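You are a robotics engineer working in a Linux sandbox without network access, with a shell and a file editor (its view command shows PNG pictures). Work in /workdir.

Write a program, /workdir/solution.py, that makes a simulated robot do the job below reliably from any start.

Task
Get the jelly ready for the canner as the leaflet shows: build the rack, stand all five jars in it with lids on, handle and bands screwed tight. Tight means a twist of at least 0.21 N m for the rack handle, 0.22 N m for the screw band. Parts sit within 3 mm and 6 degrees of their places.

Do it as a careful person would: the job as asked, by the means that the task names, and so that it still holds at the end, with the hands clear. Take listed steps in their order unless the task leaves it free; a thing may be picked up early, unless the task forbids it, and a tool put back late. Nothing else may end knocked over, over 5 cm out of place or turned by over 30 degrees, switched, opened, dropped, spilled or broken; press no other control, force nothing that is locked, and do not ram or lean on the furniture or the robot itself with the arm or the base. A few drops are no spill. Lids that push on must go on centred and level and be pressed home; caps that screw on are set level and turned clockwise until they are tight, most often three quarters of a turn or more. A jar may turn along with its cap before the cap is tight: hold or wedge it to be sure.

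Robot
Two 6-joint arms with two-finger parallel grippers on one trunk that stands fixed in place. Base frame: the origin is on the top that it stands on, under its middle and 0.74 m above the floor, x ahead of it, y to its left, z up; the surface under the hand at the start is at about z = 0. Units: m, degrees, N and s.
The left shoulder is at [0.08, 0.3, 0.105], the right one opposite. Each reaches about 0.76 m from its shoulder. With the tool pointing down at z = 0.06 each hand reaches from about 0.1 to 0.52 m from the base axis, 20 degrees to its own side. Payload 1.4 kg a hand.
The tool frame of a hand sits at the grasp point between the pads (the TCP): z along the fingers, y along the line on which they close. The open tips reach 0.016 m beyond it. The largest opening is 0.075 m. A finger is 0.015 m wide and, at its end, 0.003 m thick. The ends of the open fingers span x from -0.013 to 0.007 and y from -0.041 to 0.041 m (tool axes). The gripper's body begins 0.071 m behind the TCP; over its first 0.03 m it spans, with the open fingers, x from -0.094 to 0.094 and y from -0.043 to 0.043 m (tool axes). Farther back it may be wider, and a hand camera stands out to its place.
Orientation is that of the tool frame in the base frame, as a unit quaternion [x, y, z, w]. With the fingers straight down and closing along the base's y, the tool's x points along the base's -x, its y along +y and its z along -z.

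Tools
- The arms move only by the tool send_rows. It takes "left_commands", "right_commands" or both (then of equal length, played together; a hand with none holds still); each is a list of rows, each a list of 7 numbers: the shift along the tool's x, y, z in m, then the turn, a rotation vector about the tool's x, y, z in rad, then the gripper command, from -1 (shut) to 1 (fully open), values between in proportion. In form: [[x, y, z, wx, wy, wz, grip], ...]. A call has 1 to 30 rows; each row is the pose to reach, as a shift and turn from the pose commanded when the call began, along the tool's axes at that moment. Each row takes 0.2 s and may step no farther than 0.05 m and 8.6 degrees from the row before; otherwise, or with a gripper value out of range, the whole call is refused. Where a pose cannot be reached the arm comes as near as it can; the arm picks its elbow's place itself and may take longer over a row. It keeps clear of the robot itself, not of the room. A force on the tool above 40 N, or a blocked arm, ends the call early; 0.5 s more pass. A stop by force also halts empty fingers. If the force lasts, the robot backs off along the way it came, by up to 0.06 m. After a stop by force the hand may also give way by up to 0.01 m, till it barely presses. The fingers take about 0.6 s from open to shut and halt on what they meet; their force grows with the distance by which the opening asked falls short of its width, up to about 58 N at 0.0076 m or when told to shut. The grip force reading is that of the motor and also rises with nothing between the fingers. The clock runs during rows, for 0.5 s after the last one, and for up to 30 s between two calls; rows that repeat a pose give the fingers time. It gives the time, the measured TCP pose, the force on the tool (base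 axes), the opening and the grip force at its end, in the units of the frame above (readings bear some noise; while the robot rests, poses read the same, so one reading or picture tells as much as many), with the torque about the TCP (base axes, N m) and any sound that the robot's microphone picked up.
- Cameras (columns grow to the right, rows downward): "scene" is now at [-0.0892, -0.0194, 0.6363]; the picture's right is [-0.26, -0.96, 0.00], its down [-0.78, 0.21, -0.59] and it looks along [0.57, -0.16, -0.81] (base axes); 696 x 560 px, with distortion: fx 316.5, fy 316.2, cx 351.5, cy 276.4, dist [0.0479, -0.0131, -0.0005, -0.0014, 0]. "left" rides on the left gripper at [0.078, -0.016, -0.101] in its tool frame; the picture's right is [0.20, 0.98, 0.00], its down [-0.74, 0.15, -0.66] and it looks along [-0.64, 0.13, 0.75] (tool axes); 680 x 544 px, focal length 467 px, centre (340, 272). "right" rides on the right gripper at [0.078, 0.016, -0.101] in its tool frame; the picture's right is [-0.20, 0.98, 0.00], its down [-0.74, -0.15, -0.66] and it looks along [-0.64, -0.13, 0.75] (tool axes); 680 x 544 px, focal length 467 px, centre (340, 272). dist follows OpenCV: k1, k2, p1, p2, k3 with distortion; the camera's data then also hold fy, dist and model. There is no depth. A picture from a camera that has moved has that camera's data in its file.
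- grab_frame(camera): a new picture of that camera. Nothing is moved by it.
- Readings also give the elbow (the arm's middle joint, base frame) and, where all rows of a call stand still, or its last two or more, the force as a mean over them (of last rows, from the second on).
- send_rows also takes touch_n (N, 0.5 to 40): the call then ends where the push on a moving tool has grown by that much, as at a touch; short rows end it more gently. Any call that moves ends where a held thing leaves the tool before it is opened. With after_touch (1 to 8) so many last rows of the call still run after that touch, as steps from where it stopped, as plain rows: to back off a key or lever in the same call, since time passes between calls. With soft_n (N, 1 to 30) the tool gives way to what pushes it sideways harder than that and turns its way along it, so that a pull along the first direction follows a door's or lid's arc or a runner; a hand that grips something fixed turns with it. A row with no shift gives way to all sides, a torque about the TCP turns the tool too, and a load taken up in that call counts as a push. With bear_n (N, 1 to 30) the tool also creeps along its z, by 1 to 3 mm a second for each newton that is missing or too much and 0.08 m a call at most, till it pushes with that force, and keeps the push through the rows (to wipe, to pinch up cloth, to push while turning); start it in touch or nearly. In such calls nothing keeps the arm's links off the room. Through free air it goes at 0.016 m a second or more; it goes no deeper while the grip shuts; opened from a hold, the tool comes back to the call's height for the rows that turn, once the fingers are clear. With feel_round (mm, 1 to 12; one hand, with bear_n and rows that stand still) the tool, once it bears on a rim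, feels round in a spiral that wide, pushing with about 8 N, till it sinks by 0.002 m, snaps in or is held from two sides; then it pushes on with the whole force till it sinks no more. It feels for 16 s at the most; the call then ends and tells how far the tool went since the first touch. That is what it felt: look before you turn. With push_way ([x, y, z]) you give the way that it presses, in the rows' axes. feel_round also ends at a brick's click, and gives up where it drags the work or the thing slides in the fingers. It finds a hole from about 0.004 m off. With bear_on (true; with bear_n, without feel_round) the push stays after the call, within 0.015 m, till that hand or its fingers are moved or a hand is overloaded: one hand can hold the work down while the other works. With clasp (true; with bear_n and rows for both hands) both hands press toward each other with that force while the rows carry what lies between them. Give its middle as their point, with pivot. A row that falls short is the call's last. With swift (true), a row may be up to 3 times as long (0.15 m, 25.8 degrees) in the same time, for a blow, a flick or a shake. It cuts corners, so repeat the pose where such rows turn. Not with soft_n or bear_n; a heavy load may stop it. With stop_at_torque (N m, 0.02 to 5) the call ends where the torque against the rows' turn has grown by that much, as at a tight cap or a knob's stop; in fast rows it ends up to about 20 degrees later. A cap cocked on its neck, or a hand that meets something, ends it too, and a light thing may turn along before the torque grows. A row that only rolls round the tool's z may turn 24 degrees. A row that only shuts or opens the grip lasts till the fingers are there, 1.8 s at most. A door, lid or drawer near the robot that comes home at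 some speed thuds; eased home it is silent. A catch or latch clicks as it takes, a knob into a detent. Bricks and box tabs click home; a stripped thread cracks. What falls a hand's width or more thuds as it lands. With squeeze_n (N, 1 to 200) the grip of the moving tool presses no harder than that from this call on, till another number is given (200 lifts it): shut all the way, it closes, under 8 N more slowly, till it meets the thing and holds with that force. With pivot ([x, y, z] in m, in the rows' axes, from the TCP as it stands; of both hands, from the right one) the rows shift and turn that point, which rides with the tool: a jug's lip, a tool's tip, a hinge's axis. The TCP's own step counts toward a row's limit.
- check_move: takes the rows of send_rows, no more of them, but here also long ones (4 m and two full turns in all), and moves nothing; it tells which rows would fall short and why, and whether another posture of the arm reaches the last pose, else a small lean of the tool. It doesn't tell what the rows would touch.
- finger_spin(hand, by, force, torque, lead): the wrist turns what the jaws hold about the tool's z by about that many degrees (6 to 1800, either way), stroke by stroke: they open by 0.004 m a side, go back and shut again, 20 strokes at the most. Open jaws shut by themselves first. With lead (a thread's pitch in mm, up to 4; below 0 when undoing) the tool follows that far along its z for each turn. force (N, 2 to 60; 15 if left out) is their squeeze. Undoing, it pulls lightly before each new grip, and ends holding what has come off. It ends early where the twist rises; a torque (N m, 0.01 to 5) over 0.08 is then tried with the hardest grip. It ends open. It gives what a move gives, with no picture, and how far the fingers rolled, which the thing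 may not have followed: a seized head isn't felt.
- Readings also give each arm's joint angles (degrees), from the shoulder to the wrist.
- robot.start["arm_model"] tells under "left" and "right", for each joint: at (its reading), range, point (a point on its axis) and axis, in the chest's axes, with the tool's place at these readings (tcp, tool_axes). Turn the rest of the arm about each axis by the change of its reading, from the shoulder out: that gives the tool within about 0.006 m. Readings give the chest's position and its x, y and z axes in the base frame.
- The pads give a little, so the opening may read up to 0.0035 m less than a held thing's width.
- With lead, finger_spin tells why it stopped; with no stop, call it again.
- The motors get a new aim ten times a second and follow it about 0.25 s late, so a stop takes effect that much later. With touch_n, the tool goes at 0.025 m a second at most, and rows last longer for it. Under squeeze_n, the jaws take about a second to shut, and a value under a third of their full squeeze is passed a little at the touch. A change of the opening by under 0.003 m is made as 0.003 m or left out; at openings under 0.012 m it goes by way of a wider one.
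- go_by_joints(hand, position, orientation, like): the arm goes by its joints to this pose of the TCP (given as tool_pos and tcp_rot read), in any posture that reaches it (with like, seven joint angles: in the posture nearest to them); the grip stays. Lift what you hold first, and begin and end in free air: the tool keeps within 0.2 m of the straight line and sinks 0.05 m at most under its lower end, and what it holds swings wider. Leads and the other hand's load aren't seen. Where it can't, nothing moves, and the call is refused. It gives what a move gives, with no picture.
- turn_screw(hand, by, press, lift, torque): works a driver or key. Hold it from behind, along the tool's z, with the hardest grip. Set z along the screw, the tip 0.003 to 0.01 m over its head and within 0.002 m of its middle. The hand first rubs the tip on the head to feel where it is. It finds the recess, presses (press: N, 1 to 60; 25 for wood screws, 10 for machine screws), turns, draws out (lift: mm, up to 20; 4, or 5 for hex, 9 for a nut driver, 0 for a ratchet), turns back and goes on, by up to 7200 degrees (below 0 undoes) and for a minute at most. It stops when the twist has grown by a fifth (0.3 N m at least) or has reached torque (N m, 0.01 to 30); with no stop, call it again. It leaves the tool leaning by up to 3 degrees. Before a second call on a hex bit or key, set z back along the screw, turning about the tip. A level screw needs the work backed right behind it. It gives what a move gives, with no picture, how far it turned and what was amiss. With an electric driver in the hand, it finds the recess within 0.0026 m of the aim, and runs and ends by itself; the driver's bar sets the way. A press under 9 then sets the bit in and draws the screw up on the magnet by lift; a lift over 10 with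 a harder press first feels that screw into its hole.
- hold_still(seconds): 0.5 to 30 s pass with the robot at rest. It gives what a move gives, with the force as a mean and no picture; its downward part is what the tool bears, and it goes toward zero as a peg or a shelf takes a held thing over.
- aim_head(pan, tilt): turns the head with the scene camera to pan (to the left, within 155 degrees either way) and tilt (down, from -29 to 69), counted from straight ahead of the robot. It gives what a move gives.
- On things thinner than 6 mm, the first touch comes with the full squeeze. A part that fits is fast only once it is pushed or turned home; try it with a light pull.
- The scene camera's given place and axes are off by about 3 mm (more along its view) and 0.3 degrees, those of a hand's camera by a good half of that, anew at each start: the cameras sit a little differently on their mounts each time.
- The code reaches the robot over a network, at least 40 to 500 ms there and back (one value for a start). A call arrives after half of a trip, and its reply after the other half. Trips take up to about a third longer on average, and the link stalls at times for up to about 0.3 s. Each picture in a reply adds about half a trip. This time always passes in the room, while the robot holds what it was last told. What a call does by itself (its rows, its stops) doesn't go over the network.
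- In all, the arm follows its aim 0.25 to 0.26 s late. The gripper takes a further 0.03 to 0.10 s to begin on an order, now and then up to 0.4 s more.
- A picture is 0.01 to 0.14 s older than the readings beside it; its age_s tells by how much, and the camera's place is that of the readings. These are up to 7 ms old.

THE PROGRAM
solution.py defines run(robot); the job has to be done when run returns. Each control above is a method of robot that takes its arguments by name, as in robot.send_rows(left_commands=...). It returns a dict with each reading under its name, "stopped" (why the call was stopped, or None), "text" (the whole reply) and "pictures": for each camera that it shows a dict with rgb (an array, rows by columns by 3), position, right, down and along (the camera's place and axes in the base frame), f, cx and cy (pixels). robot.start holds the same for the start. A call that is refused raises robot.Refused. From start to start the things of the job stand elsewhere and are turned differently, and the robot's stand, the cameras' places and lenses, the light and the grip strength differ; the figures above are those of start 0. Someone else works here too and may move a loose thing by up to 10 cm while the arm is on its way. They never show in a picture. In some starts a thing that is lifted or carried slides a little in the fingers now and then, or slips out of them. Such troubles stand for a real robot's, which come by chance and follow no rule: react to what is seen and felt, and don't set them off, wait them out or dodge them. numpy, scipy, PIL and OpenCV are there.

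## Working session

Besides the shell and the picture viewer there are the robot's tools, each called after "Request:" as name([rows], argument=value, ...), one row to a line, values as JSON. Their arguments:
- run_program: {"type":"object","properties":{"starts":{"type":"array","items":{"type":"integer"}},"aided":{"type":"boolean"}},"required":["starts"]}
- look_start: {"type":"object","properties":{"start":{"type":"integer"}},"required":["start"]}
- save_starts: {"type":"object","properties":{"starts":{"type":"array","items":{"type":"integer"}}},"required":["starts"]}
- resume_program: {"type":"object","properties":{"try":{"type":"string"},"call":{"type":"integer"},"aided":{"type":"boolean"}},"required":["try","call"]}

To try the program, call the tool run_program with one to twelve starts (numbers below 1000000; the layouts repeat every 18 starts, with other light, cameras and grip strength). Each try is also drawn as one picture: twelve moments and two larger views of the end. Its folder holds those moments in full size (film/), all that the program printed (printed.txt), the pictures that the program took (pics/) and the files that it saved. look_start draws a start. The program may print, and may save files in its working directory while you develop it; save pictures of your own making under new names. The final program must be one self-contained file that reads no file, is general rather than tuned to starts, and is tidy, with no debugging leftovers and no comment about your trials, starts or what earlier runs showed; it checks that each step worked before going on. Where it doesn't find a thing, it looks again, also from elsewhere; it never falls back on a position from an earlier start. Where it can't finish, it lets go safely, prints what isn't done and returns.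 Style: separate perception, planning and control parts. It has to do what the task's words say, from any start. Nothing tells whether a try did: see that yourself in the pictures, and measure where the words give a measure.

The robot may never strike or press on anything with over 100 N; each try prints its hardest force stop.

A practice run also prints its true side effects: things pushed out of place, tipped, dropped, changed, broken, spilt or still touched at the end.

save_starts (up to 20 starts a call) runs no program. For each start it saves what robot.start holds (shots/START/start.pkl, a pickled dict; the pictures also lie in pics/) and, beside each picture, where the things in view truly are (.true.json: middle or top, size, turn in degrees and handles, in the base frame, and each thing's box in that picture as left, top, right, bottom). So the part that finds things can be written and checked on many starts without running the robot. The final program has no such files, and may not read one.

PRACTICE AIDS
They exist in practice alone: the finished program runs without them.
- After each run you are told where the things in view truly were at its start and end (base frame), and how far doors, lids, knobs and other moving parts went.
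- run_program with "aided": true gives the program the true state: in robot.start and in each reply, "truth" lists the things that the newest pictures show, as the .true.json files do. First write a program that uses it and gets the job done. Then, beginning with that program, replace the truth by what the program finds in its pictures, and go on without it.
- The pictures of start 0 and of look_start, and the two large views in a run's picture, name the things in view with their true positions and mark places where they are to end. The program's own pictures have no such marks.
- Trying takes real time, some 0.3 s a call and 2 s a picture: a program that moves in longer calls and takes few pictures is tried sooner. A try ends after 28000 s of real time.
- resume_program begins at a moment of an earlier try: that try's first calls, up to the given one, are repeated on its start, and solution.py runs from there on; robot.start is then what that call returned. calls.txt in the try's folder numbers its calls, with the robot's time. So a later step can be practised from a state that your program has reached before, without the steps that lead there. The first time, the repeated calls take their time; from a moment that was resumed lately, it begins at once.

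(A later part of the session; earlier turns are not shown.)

View /workdir/tmp/m0.png

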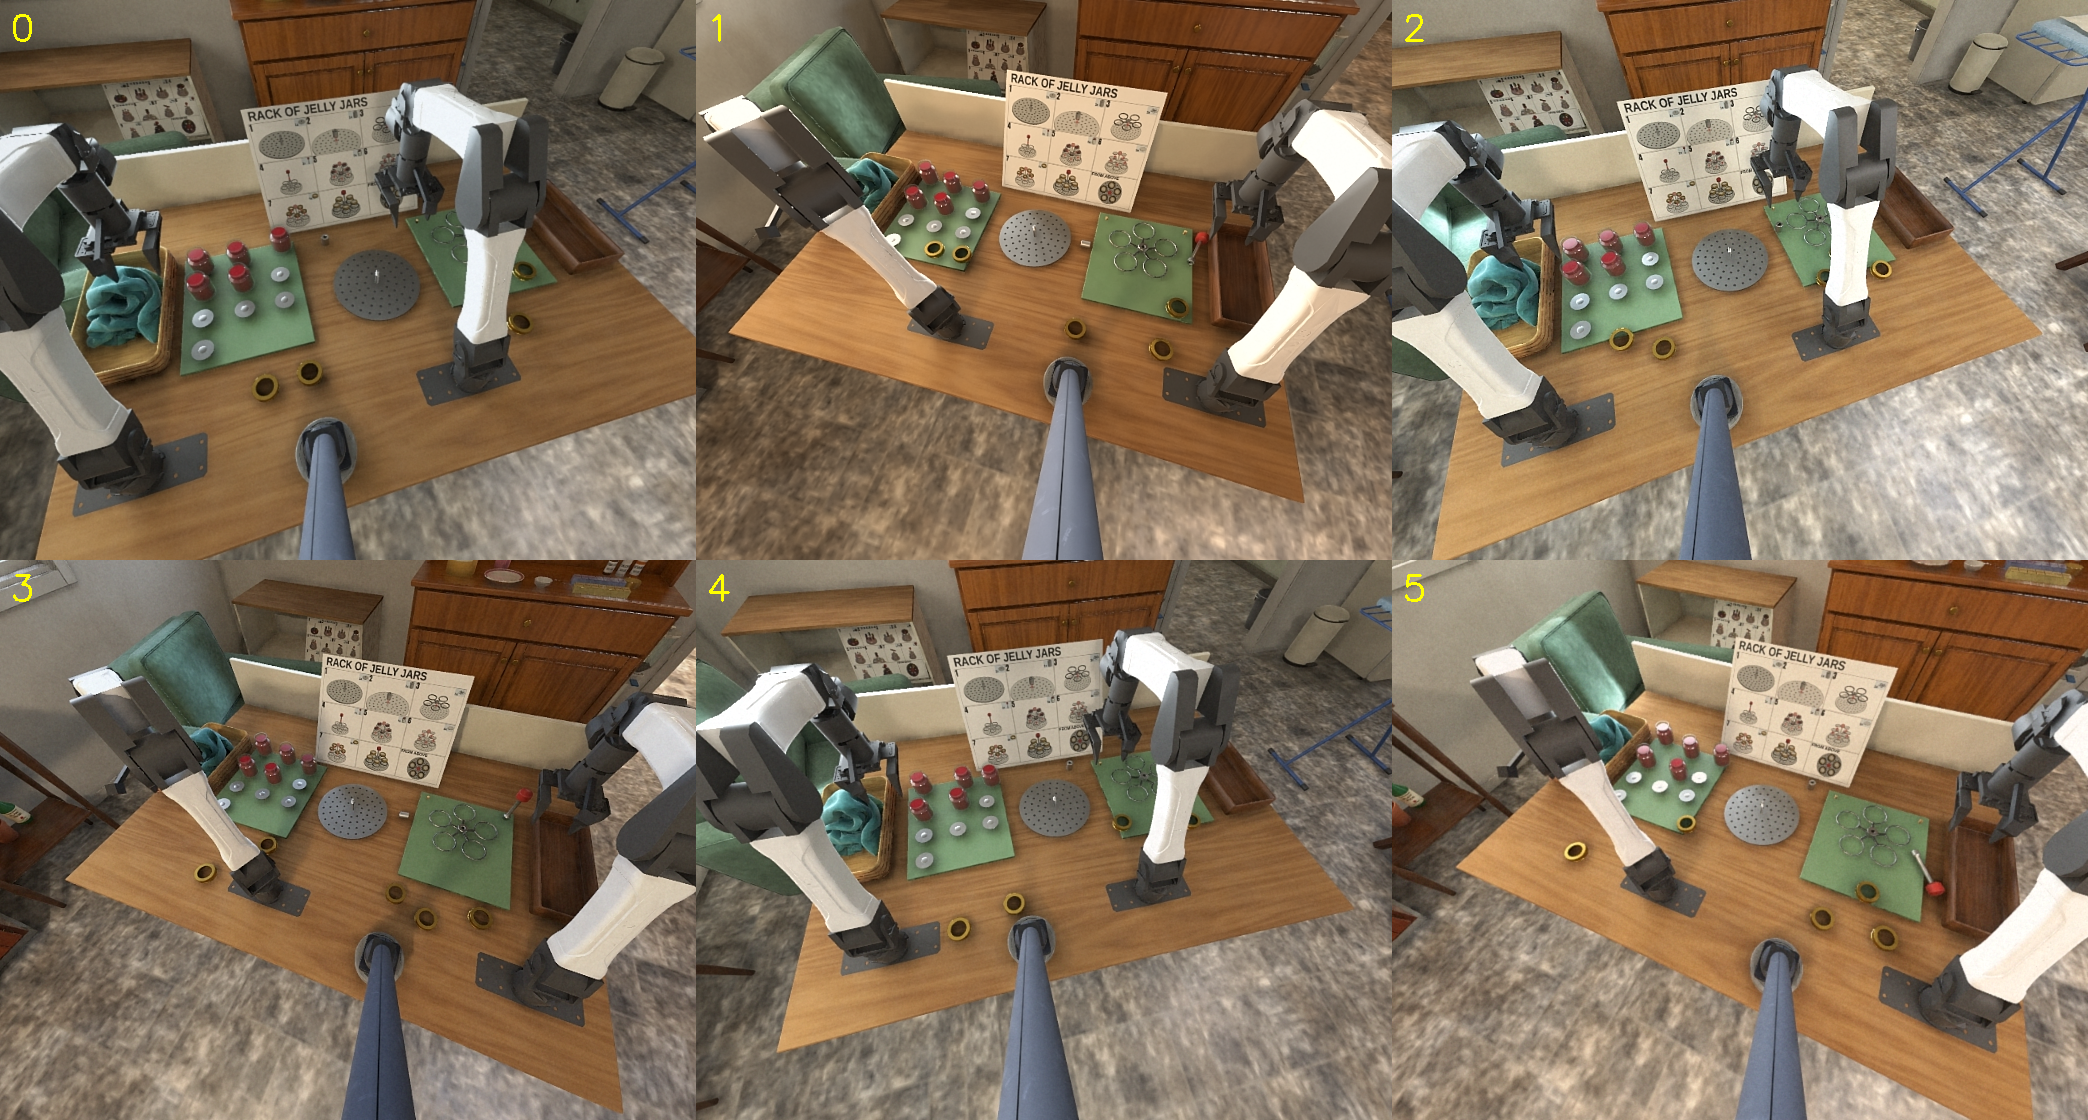

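View /workdir/tmp/m1.png

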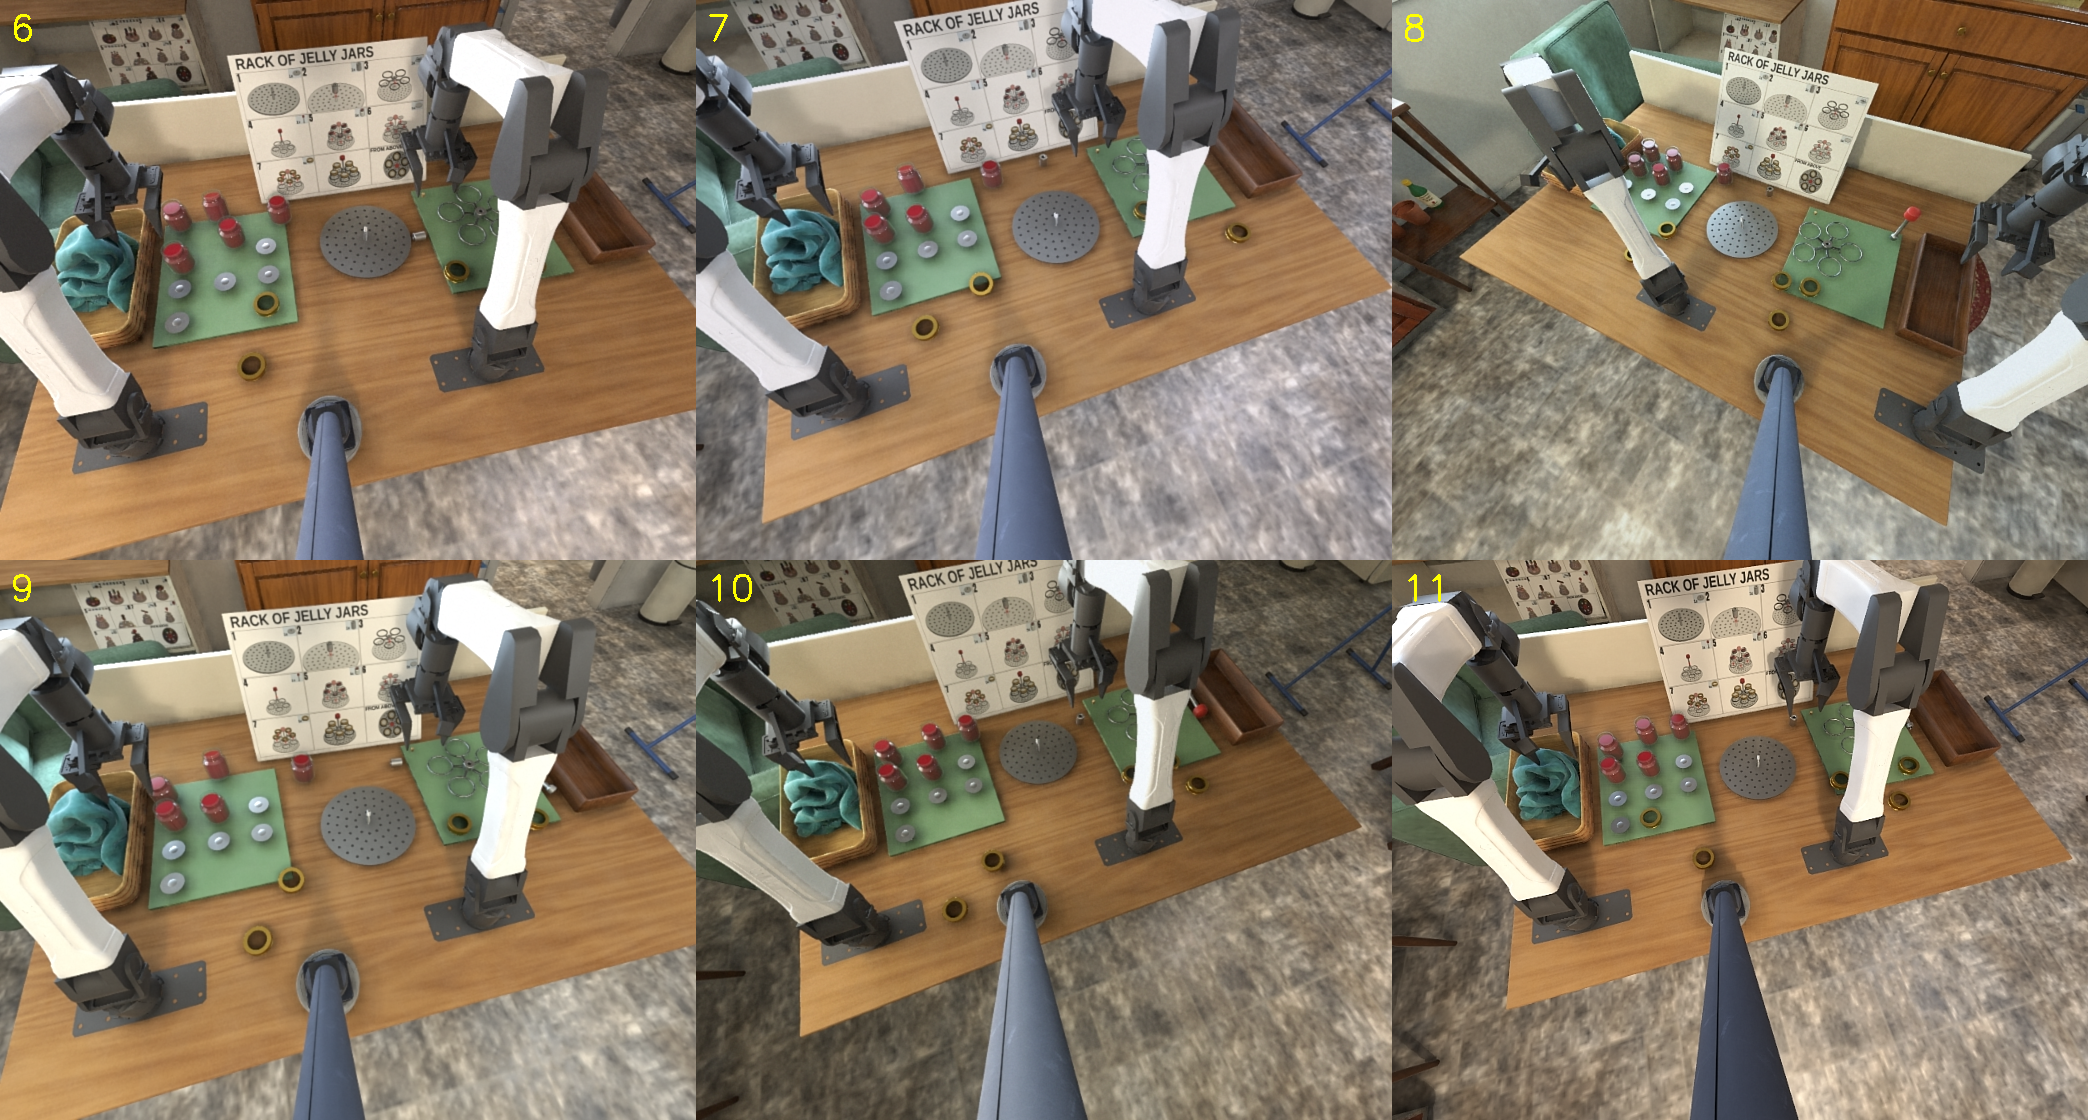

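View /workdir/tmp/m2.png

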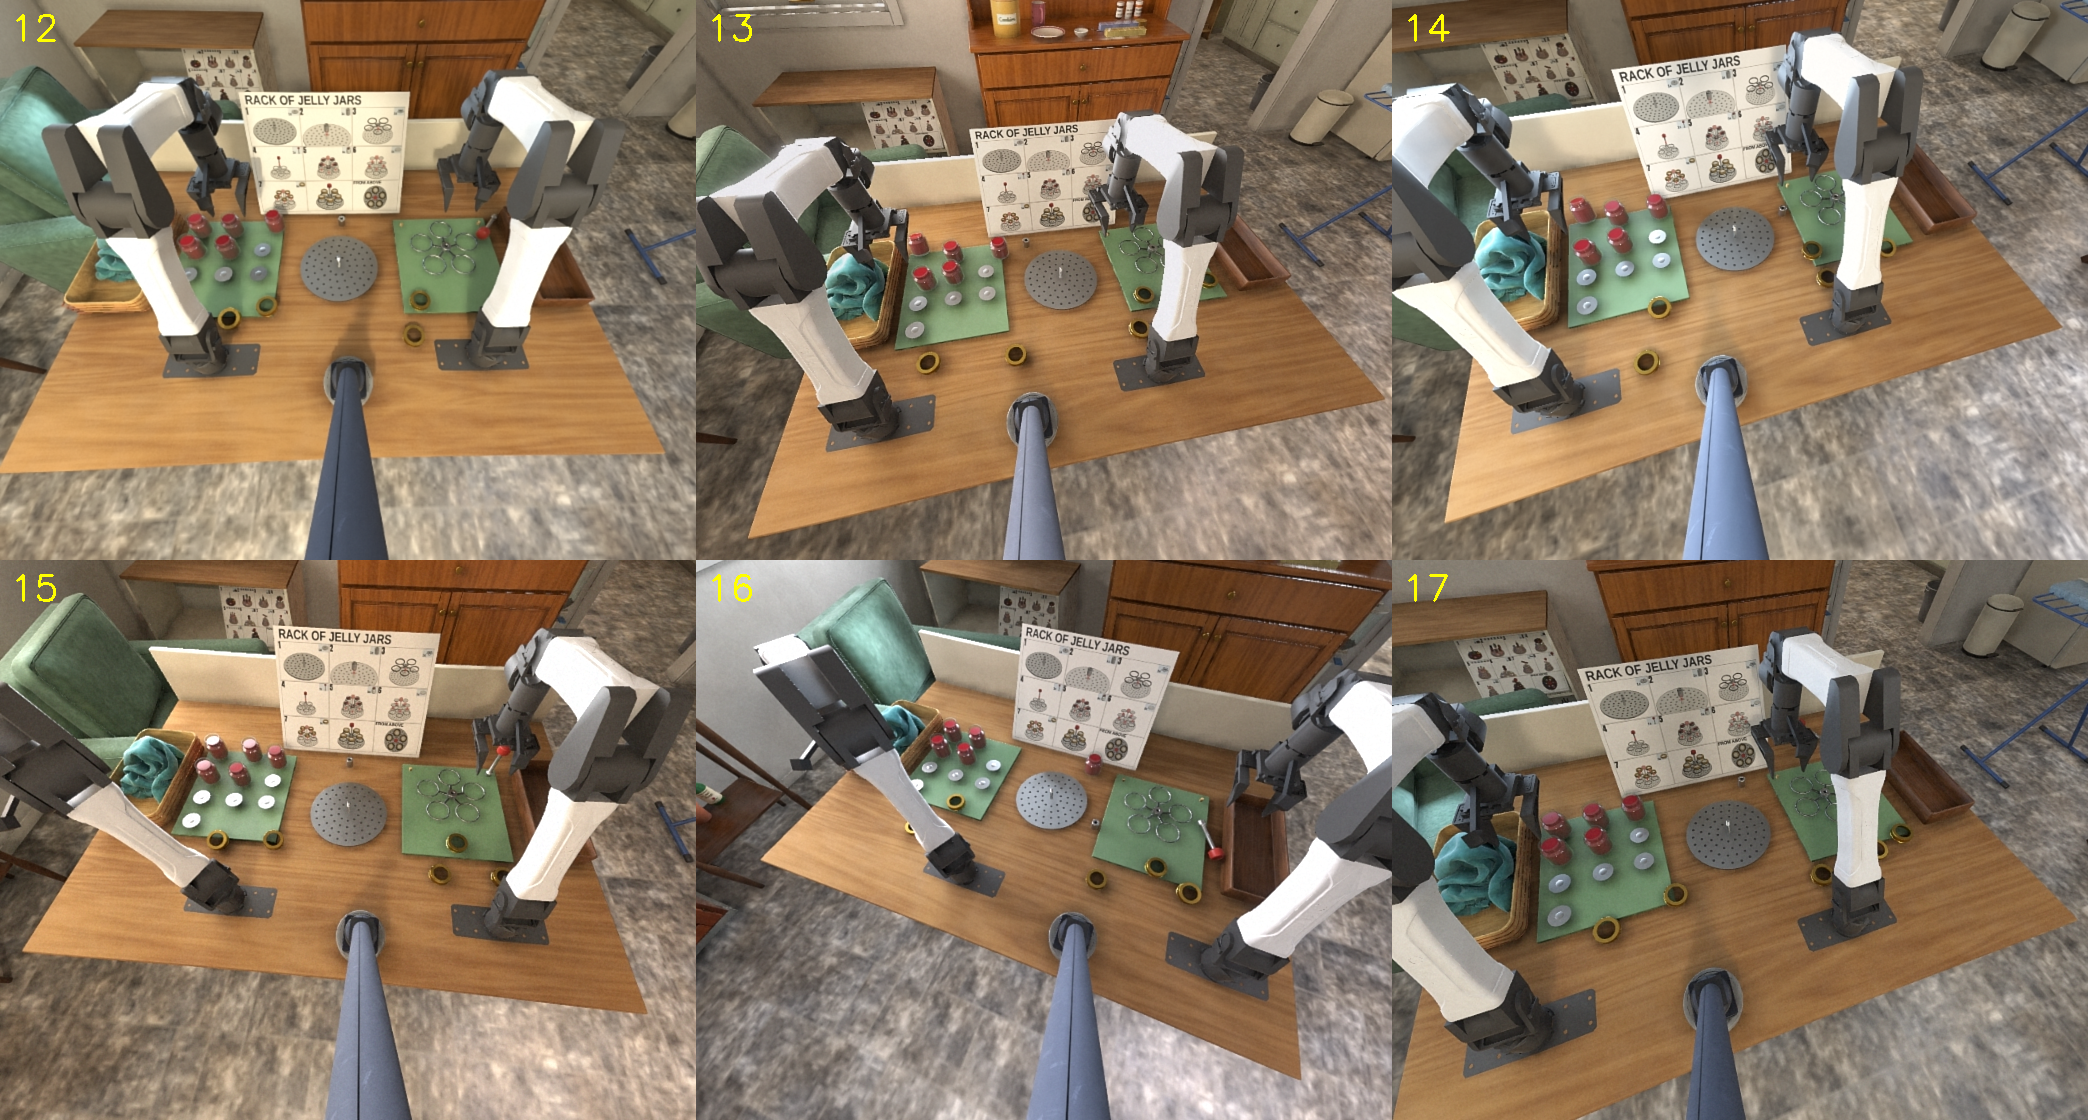

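```bash
cd /workdir; python3 -c "
import json
for i in range(18):
    seen={}
    for c in ['scene','left','right']:
        for t in json.load(open(f'shots/{i}/pics/000_{c}.true.json'))['things']:
            seen[(t['name'],tuple(t['centre']))]=t
    for k,t in sorted(seen.items()):
        if t['tilt']!=0 or t['name'] in('rack handle',) or set(t)-{'name','centre','size','yaw','tilt','foot_top_z','box'}: print(i,{a:b for a,b in t.items() if a!='box'})
"
```

```text
1 {'name': 'rack handle', 'centre': [0.433, -0.268, 0.016], 'size': [0.032, 0.032, 0.112], 'yaw': -108.0, 'tilt': 91, 'foot_top_z': [-0.007, 0.04]}
1 {'name': 'rack spacer', 'centre': [0.378, 0.031, 0.009], 'size': [0.02, 0.02, 0.026], 'yaw': -1.0, 'tilt': 90, 'foot_top_z': [-0.004, 0.022]}
2 {'name': 'rack handle', 'centre': [0.476, -0.528, 0.064], 'size': [0.032, 0.032, 0.112], 'yaw': -90.0, 'tilt': 0, 'foot_top_z': [0.008, 0.12]}
2 {'name': 'screw band', 'centre': [0.199, 0.17, 0.012], 'size': [0.05, 0.05, 0.014], 'yaw': 175.0, 'tilt': 13, 'foot_top_z': [0.0, 0.025]}
3 {'name': 'rack handle', 'centre': [0.486, -0.237, 0.064], 'size': [0.032, 0.032, 0.112], 'yaw': -90.0, 'tilt': 0, 'foot_top_z': [0.008, 0.12]}
3 {'name': 'rack spacer', 'centre': [0.398, 0.04, 0.009], 'size': [0.02, 0.02, 0.026], 'yaw': 7.0, 'tilt': 90, 'foot_top_z': [-0.004, 0.022]}
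5 {'name': 'rack handle', 'centre': [0.335, -0.258, 0.016], 'size': [0.032, 0.032, 0.112], 'yaw': -133.0, 'tilt': 91, 'foot_top_z': [0.0, 0.033]}
6 {'name': 'rack handle', 'centre': [0.474, -0.557, 0.021], 'size': [0.032, 0.032, 0.112], 'yaw': 179.0, 'tilt': 86, 'foot_top_z': [0.001, 0.042]}
6 {'name': 'rack spacer', 'centre': [0.365, -0.265, 0.009], 'size': [0.02, 0.02, 0.026], 'yaw': 2.0, 'tilt': 90, 'foot_top_z': [-0.004, 0.022]}
6 {'name': 'small jelly jar', 'centre': [0.523, 0.179, 0.036], 'size': [0.052, 0.052, 0.062], 'yaw': 20.0, 'tilt': 17, 'foot_top_z': [-0.003, 0.076]}
7 {'name': 'screw band', 'centre': [0.205, 0.024, 0.013], 'size': [0.05, 0.05, 0.014], 'yaw': -78.0, 'tilt': 17, 'foot_top_z': [-0.002, 0.028]}
7 {'name': 'small jelly jar', 'centre': [0.524, 0.118, 0.036], 'size': [0.052, 0.052, 0.062], 'yaw': -106.0, 'tilt': 17, 'foot_top_z': [-0.003, 0.075]}
8 {'name': 'rack handle', 'centre': [0.495, -0.14, 0.064], 'size': [0.032, 0.032, 0.112], 'yaw': -87.0, 'tilt': 0, 'foot_top_z': [0.008, 0.12]}
9 {'name': 'rack handle', 'centre': [0.332, -0.557, 0.018], 'size': [0.032, 0.032, 0.112], 'yaw': -153.0, 'tilt': 80, 'foot_top_z': [-0.007, 0.043]}
9 {'name': 'rack spacer', 'centre': [0.456, -0.262, 0.009], 'size': [0.02, 0.02, 0.026], 'yaw': -5.0, 'tilt': 90, 'foot_top_z': [-0.004, 0.022]}
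9 {'name': 'screw band', 'centre': [0.203, 0.034, 0.011], 'size': [0.05, 0.05, 0.014], 'yaw': -82.0, 'tilt': 11, 'foot_top_z': [-0.002, 0.024]}
9 {'name': 'small jelly jar', 'centre': [0.526, 0.159, 0.036], 'size': [0.052, 0.052, 0.062], 'yaw': -31.0, 'tilt': 15, 'foot_top_z': [-0.003, 0.075]}
10 {'name': 'rack handle', 'centre': [0.39, -0.629, 0.013], 'size': [0.032, 0.032, 0.112], 'yaw': -91.0, 'tilt': 85, 'foot_top_z': [-0.013, 0.04]}
11 {'name': 'rack handle', 'centre': [0.42, -0.627, 0.013], 'size': [0.032, 0.032, 0.112], 'yaw': -103.0, 'tilt': 86, 'foot_top_z': [-0.014, 0.04]}
12 {'name': 'rack handle', 'centre': [0.421, -0.41, 0.018], 'size': [0.032, 0.032, 0.112], 'yaw': -83.0, 'tilt': 81, 'foot_top_z': [-0.009, 0.045]}
12 {'name': 'screw band', 'centre': [0.153, 0.278, 0.013], 'size': [0.05, 0.05, 0.014], 'yaw': -61.0, 'tilt': 15, 'foot_top_z': [-0.002, 0.029]}
13 {'name': 'small jelly jar', 'centre': [0.523, 0.265, 0.037], 'size': [0.052, 0.052, 0.062], 'yaw': -10.0, 'tilt': 18, 'foot_top_z': [-0.002, 0.075]}
14 {'name': 'rack handle', 'centre': [0.486, -0.537, 0.064], 'size': [0.032, 0.032, 0.112], 'yaw': -90.0, 'tilt': 0, 'foot_top_z': [0.008, 0.12]}
14 {'name': 'screw band', 'centre': [0.2, 0.1, 0.013], 'size': [0.05, 0.05, 0.014], 'yaw': -127.0, 'tilt': 14, 'foot_top_z': [-0.002, 0.028]}
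14 {'name': 'small jelly jar', 'centre': [0.526, 0.253, 0.036], 'size': [0.052, 0.052, 0.062], 'yaw': 93.0, 'tilt': 15, 'foot_top_z': [-0.001, 0.073]}
15 {'name': 'rack handle', 'centre': [0.486, -0.337, 0.064], 'size': [0.032, 0.032, 0.112], 'yaw': -90.0, 'tilt': 0, 'foot_top_z': [0.008, 0.12]}
15 {'name': 'screw band', 'centre': [0.202, 0.374, 0.013], 'size': [0.05, 0.05, 0.014], 'yaw': -79.0, 'tilt': 14, 'foot_top_z': [-0.001, 0.026]}
15 {'name': 'screw band', 'centre': [0.216, 0.236, 0.012], 'size': [0.05, 0.05, 0.014], 'yaw': -133.0, 'tilt': 12, 'foot_top_z': [0.0, 0.024]}
16 {'name': 'rack handle', 'centre': [0.357, -0.264, 0.016], 'size': [0.032, 0.032, 0.112], 'yaw': -64.0, 'tilt': 91, 'foot_top_z': [-0.007, 0.04]}
17 {'name': 'rack handle', 'centre': [0.637, -0.484, 0.013], 'size': [0.032, 0.032, 0.112], 'yaw': -65.0, 'tilt': 85, 'foot_top_z': [-0.013, 0.039]}
17 {'name': 'screw band', 'centre': [0.191, 0.169, 0.011], 'size': [0.05, 0.05, 0.014], 'yaw': -36.0, 'tilt': 11, 'foot_top_z': [-0.002, 0.024]}
17 {'name': 'screw band', 'centre': [0.222, 0.026, 0.012], 'size': [0.05, 0.05, 0.014], 'yaw': 133.0, 'tilt': 12, 'foot_top_z': [-0.002, 0.026]}
```

Request:
look_start(start=15)

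```text
t: 0.0
left_tool_pos: [0.1889, 0.6312, 0.1129]
left_tcp_rot: [-0.003, 1.0, 0.009, -0.002]
left_wrist_force: [0.2, -0.3, -0.3]
left_torque: [-0.02, 0.01, -0.02]
left_gripper_width: 0.0751
left_grasp_force: 0.1
left_joint angles: [-62.2, 21.8, 0.0, 81.2, 76.1, 90.6, -61.8]
left_elbow: [0.115, 0.4049, 0.3501]
right_tool_pos: [0.3981, -0.2955, 0.1207]
right_tcp_rot: [0.003, 1.0, 0.005, -0.011]
right_wrist_force: [0.8, 0.2, 0.3]
right_torque: [0.0, 0.02, -0.02]
right_gripper_width: 0.0751
right_grasp_force: 0.1
right_joint angles: [0.4, 26.1, 0.0, 73.6, 81.7, 89.4, 0.7]
right_elbow: [0.1958, -0.299, 0.342]
chest position: [-0.0001, -0.0, 0.105]
chest axes: [[1.0, 0.0, 0.0], [0.0, 1.0, 0.0], [0.0, 0.0, 1.0]]
head pan, tilt: [5.0, 61.3]
pictures: runs/002_start15/pics/000_scene.png, runs/002_start15/pics/000_right.png, runs/002_start15/pics/000_left.png
```

```bash
cd /workdir; python3 -c "
import cv2
im=cv2.imread('shots/6/pics/000_scene.png')[30:210,220:440]
cv2.imwrite('tmp/a.png',cv2.resize(im,None,fx=6,fy=6,interpolation=cv2.INTER_CUBIC))
"
python3 -c "
import pickle
for i in range(18):
    s=pickle.load(open(f'shots/{i}/start.pkl','rb'))
    print(i,s['chest position'],s['head pan, tilt'],s['pictures']['scene']['position'],s['pictures']['scene']['f'],s['pictures']['left']['f'],s['pictures']['right']['f'],s['left_tool_pos'],s['right_tool_pos'], s['arm_model']['left']['point'][0],[k for k in s['pictures']['left']])
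"
```

```text
0 [-0.0001, -0.0, 0.1049] [-15.4, 53.7] [-0.0892 -0.0194  0.6363] 316.5 467.1 467.1 [0.3986, 0.295, 0.1186] [0.3964, -0.2954, 0.1234] [0.06, 0.3, -0.0409] ['position', 'right', 'down', 'along', 'f', 'cx', 'cy', 'age_s', 'rgb']
1 [0.0, -0.0, 0.105] [14.5, 59.9] [-0.0953  0.0167  0.6287] 270.4 467.1 467.1 [0.189, 0.6318, 0.113] [0.3972, -0.2949, 0.1219] [0.06, 0.3, -0.0409] ['position', 'right', 'down', 'along', 'f', 'cx', 'cy', 'age_s', 'rgb']
2 [-0.0001, 0.0001, 0.1048] [-18.0, 57.9] [-0.0944 -0.0213  0.631 ] 281.6 467.1 467.1 [0.3979, 0.2949, 0.1161] [0.3988, -0.2946, 0.1212] [0.06, 0.3, -0.0409] ['position', 'right', 'down', 'along', 'f', 'cx', 'cy', 'age_s', 'rgb']
3 [-0.0, 0.0, 0.1051] [19.7, 57.7] [-0.0948  0.0233  0.6313] 263.3 467.1 467.1 [0.1896, 0.6317, 0.1118] [0.3991, -0.2949, 0.1207] [0.06, 0.3, -0.0409] ['position', 'right', 'down', 'along', 'f', 'cx', 'cy', 'age_s', 'rgb']
4 [0.0001, -0.0001, 0.1051] [-12.4, 59.9] [-0.0948 -0.0143  0.6287] 262.8 467.1 467.1 [0.3975, 0.2946, 0.1158] [0.3984, -0.2952, 0.1208] [0.06, 0.3, -0.0409] ['position', 'right', 'down', 'along', 'f', 'cx', 'cy', 'age_s', 'rgb']
5 [-0.0, 0.0002, 0.105] [22.6, 57.9] [-0.0964  0.0265  0.631 ] 279.4 467.1 467.1 [0.1913, 0.6305, 0.112] [0.3985, -0.2952, 0.1207] [0.06, 0.3, -0.0409] ['position', 'right', 'down', 'along', 'f', 'cx', 'cy', 'age_s', 'rgb']
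6 [0.0001, -0.0, 0.1052] [-11.6, 58.1] [-0.0926 -0.0138  0.6308] 343.9 467.1 467.1 [0.3967, 0.2954, 0.1169] [0.3967, -0.2945, 0.1221] [0.06, 0.3, -0.0409] ['position', 'right', 'down', 'along', 'f', 'cx', 'cy', 'age_s', 'rgb']
7 [0.0002, 0.0, 0.1051] [-19.0, 63.9] [-0.1014 -0.0202  0.6242] 310.4 467.1 467.1 [0.3973, 0.2943, 0.1258] [0.3949, -0.2953, 0.127] [0.06, 0.3, -0.0409] ['position', 'right', 'down', 'along', 'f', 'cx', 'cy', 'age_s', 'rgb']
8 [0.0002, -0.0001, 0.1051] [26.4, 60.9] [-0.1013  0.0291  0.6274] 270.4 467.1 467.1 [0.1896, 0.6316, 0.1193] [0.3947, -0.295, 0.1281] [0.06, 0.3, -0.0409] ['position', 'right', 'down', 'along', 'f', 'cx', 'cy', 'age_s', 'rgb']
9 [0.0001, -0.0002, 0.1049] [-13.6, 58.5] [-0.0936 -0.016   0.6303] 338.6 467.1 467.1 [0.3982, 0.2939, 0.1248] [0.3947, -0.2949, 0.1271] [0.06, 0.3, -0.0409] ['position', 'right', 'down', 'along', 'f', 'cx', 'cy', 'age_s', 'rgb']
10 [-0.0002, 0.0, 0.1051] [-19.2, 67.1] [-0.1051 -0.019   0.6208] 282.2 467.1 467.1 [0.3972, 0.2944, 0.1166] [0.3991, -0.2948, 0.1212] [0.06, 0.3, -0.0409] ['position', 'right', 'down', 'along', 'f', 'cx', 'cy', 'age_s', 'rgb']
11 [-0.0002, -0.0001, 0.1049] [-14.1, 66.8] [-0.1033 -0.0142  0.6211] 276.2 467.1 467.1 [0.3975, 0.2949, 0.1162] [0.4001, -0.2947, 0.1208] [0.06, 0.3, -0.0409] ['position', 'right', 'down', 'along', 'f', 'cx', 'cy', 'age_s', 'rgb']
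12 [-0.0002, 0.0001, 0.105] [-1.6, 60.2] [-0.0936 -0.0019  0.6283] 273.8 467.1 467.1 [0.397, 0.2948, 0.116] [0.3979, -0.2948, 0.1212] [0.06, 0.3, -0.0409] ['position', 'right', 'down', 'along', 'f', 'cx', 'cy', 'age_s', 'rgb']
13 [-0.0002, -0.0, 0.105] [-10.3, 54.1] [-0.0881 -0.0131  0.6358] 269.3 467.1 467.1 [0.3976, 0.2949, 0.1155] [0.3978, -0.2945, 0.1207] [0.06, 0.3, -0.0409] ['position', 'right', 'down', 'along', 'f', 'cx', 'cy', 'age_s', 'rgb']
14 [-0.0001, -0.0001, 0.1049] [-15.7, 61.1] [-0.097  -0.0176  0.6273] 288.1 467.1 467.1 [0.397, 0.2945, 0.1152] [0.4002, -0.2947, 0.1201] [0.06, 0.3, -0.0409] ['position', 'right', 'down', 'along', 'f', 'cx', 'cy', 'age_s', 'rgb']
15 [-0.0001, -0.0, 0.105] [5.0, 61.3] [-0.0951  0.0057  0.6271] 274.9 467.1 467.1 [0.1889, 0.6312, 0.1129] [0.3981, -0.2955, 0.1207] [0.06, 0.3, -0.0409] ['position', 'right', 'down', 'along', 'f', 'cx', 'cy', 'age_s', 'rgb']
16 [-0.0001, 0.0001, 0.1051] [19.7, 61.0] [-0.0983  0.0221  0.6274] 261.5 467.1 467.1 [0.1899, 0.6308, 0.1122] [0.3986, -0.2943, 0.1211] [0.06, 0.3, -0.0409] ['position', 'right', 'down', 'along', 'f', 'cx', 'cy', 'age_s', 'rgb']
17 [-0.0, -0.0, 0.1049] [-18.2, 55.6] [-0.0922 -0.0223  0.6339] 313.6 467.1 467.1 [0.3979, 0.2952, 0.1095] [0.3986, -0.2944, 0.1227] [0.06, 0.3, -0.0409] ['position', 'right', 'down', 'along', 'f', 'cx', 'cy', 'age_s', 'rgb']
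```

View /workdir/tmp/a.png

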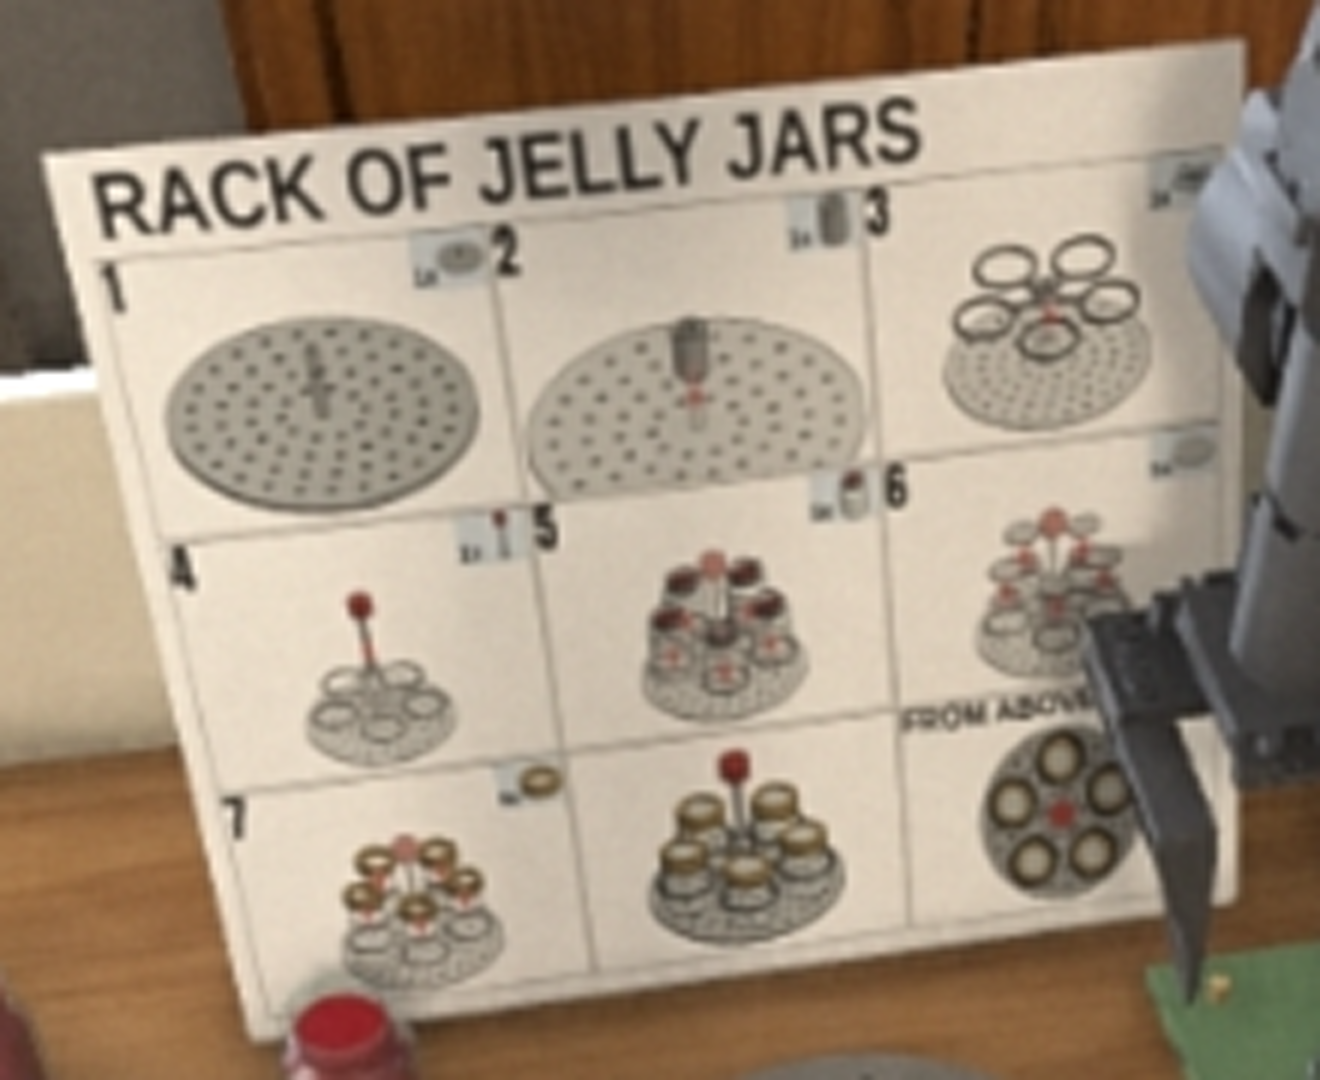

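View /workdir/runs/002_start15/pics/000_scene.png

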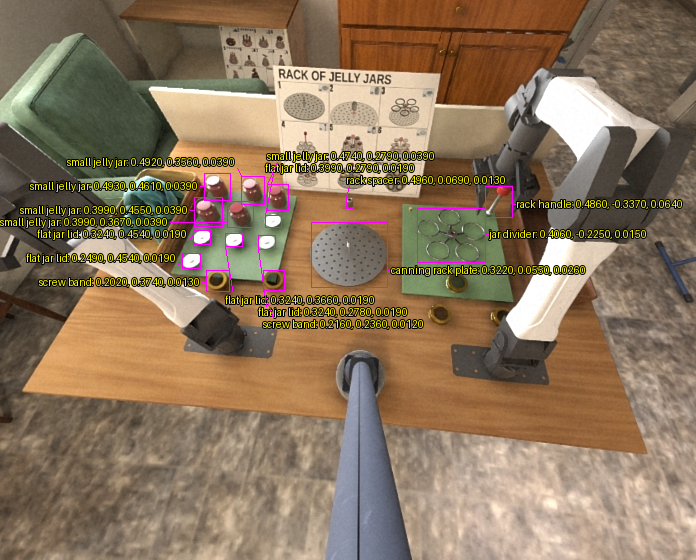

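```bash
cd /workdir; cat > solution.py <<'EOF'
import numpy as np, pickle, inspect
def run(robot):
    print([a for a in dir(robot) if not a.startswith('_')])
    print(robot.start.keys())
    for t in robot.start.get('truth',[]): print(t)
    r=robot.grab_frame(camera='scene'); print(r.keys(), r['text'])
    r=robot.check_move(left_commands=[[0,0,-0.1,0,0,0,1]]); print(r)
    r=robot.check_move(left_commands=[[-0.6,0,-0.1,0,0,0,1]]); print(r)
    r=robot.send_rows(left_commands=[[0,0,-0.04,0,0,0,1],[0,0,-0.08,0,0,0,1]],right_commands=[[0,0,-0.04,0,0,0,1],[0,0,-0.08,0,0,0,1]]); print(r['text'], r.keys(), list(r['pictures']))
    r=robot.hold_still(seconds=1); print(r['text'])
    r=robot.aim_head(pan=-30,tilt=55); print(r['text'],list(r['pictures']))
    print(r['truth'])
    r=robot.go_by_joints(hand='right',position=[0.1,-0.6,0.25],orientation=[0,1,0,0]); print(r['text'])
    r=robot.grab_frame(camera='scene'); print(r['truth'])
EOF
```

```text
(no output)
```

Request:
run_program(starts=[0], aided=true)

```text
start 0: the program crashed; ended at 7 s after 7 calls; force stops 0; side effects: none; picture: runs/003_start0/film.png
truly, at the start (base frame, m): canning rack plate middle [0.323, -0.193, 0.026], turned 8.0 degrees; rack spacer middle [0.484, -0.102, 0.013], turned -142.0 degrees; jar divider middle [0.406, -0.475, 0.015], turned -90.0 degrees; small jelly jar middle [0.472, 0.203, 0.039], turned -90.0 degrees; flat jar lid middle [0.397, 0.027, 0.019], turned -90.0 degrees; small jelly jar middle [0.472, 0.115, 0.039], turned -90.0 degrees; flat jar lid middle [0.322, 0.203, 0.019], turned -90.0 degrees; small jelly jar middle [0.495, 0.01, 0.039], turned 158.0 degrees; flat jar lid middle [0.322, 0.115, 0.019], turned -90.0 degrees; small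 jelly jar middle [0.397, 0.203, 0.039], turned -90.0 degrees; flat jar lid middle [0.322, 0.027, 0.019], turned -90.0 degrees; small jelly jar middle [0.397, 0.115, 0.039], turned -90.0 degrees; flat jar lid middle [0.247, 0.203, 0.019], turned -90.0 degrees; screw band middle [0.141, 0.092, 0.007], turned 70.0 degrees; screw band middle [0.147, 0.004, 0.007], turned -56.0 degrees; screw band middle [0.254, -0.546, 0.015], turned 3.0 degrees
truly, at the end (base frame, m): canning rack plate middle [0.323, -0.193, 0.026], turned 8.0 degrees; rack spacer middle [0.484, -0.102, 0.013], turned -142.0 degrees; jar divider middle [0.406, -0.475, 0.015], turned -90.0 degrees; small jelly jar middle [0.472, 0.203, 0.039], turned -90.0 degrees; flat jar lid middle [0.397, 0.027, 0.019], turned -90.0 degrees; small jelly jar middle [0.472, 0.115, 0.039], turned -90.0 degrees; flat jar lid middle [0.322, 0.203, 0.019], turned -90.0 degrees; small jelly jar middle [0.495, 0.01, 0.039], turned 158.0 degrees; flat jar lid middle [0.322, 0.115, 0.019], turned -90.0 degrees; small jelly jar middle [0.397, 0.203, 0.039], turned -90.0 degrees; flat jar lid middle [0.322, 0.027, 0.019], turned -90.0 degrees; small jelly jar middle [0.397, 0.115, 0.039], turned -90.0 degrees; flat jar lid middle [0.247, 0.203, 0.019], turned -90.0 degrees; rack handle middle [0.421, -0.6, 0.021], turned 9.0 degrees; screw band middle [0.141, 0.092, 0.007], turned 70.0 degrees; screw band middle [0.147, 0.004, 0.007], turned -56.0 degrees
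'small jelly jar', 'centre': [0.472, 0.203, 0.039], 'size': [0.052, 0.052, 0.062], 'yaw': -90.0, 'tilt': 0, 'foot_top_z': [0.008, 0.07]}, {'name': 'flat jar lid', 'centre': [0.397, 0.027, 0.019], 'size': [0.044, 0.044, 0.004], 'yaw': -90.0, 'tilt': 0, 'foot_top_z': [0.017, 0.021]}, {'name': 'small jelly jar', 'centre': [0.472, 0.115, 0.039], 'size': [0.052, 0.052, 0.062], 'yaw': -90.0, 'tilt': 0, 'foot_top_z': [0.008, 0.07]}, {'name': 'flat jar lid', 'centre': [0.322, 0.203, 0.019], 'size': [0.044, 0.044, 0.004], 'yaw': -90.0, 'tilt': 0, 'foot_top_z': [0.017, 0.021]}, {'name': 'small jelly jar', 'centre': [0.495, 0.01, 0.039], 'size': [0.052, 0.052, 0.062], 'yaw': 158.0, 'tilt': 0, 'foot_top_z': [0.008, 0.07]}, {'name': 'flat jar lid', 'centre': [0.322, 0.115, 0.019], 'size': [0.044, 0.044, 0.004], 'yaw': -90.0, 'tilt': 0, 'foot_top_z': [0.017, 0.021]}, {'name': 'small jelly jar', 'centre': [0.397, 0.203, 0.039], 'size': [0.052, 0.052, 0.062], 'yaw': -90.0, 'tilt': 0, 'foot_top_z': [0.008, 0.07]}, {'name': 'flat jar lid', 'centre': [0.322, 0.027, 0.019], 'size': [0.044, 0.044, 0.004], 'yaw': -90.0, 'tilt': 0, 'foot_top_z': [0.017, 0.021]}, {'name': 'small jelly jar', 'centre': [0.397, 0.115, 0.039], 'size': [0.052, 0.052, 0.062], 'yaw': -90.0, 'tilt': 0, 'foot_top_z': [0.008, 0.07]}, {'name': 'flat jar lid', 'centre': [0.247, 0.203, 0.019], 'size': [0.044, 0.044, 0.004], 'yaw': -90.0, 'tilt': 0, 'foot_top_z': [0.017, 0.021]}, {'name': 'screw band', 'centre': [0.141, 0.092, 0.007], 'size': [0.05, 0.05, 0.014], 'yaw': 70.0, 'tilt': 0, 'foot_top_z': [0.0, 0.014]}, {'name': 'screw band', 'centre': [0.147, 0.004, 0.007], 'size': [0.05, 0.05, 0.014], 'yaw': -56.0, 'tilt': 0, 'foot_top_z': [0.0, 0.014]}, {'name': 'screw band', 'centre': [0.254, -0.546, 0.015], 'size': [0.05, 0.05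, 0.014], 'yaw': 3.0, 'tilt': 0, 'foot_top_z': [0.008, 0.022]}]
Traceback (most recent call last):
  File "solution.py", line 13, in run
    r=robot.go_by_joints(hand='right',position=[0.1,-0.6,0.25],orientation=[0,1,0,0]); print(r['text'])
Refused: it found no way there; nothing moved
```

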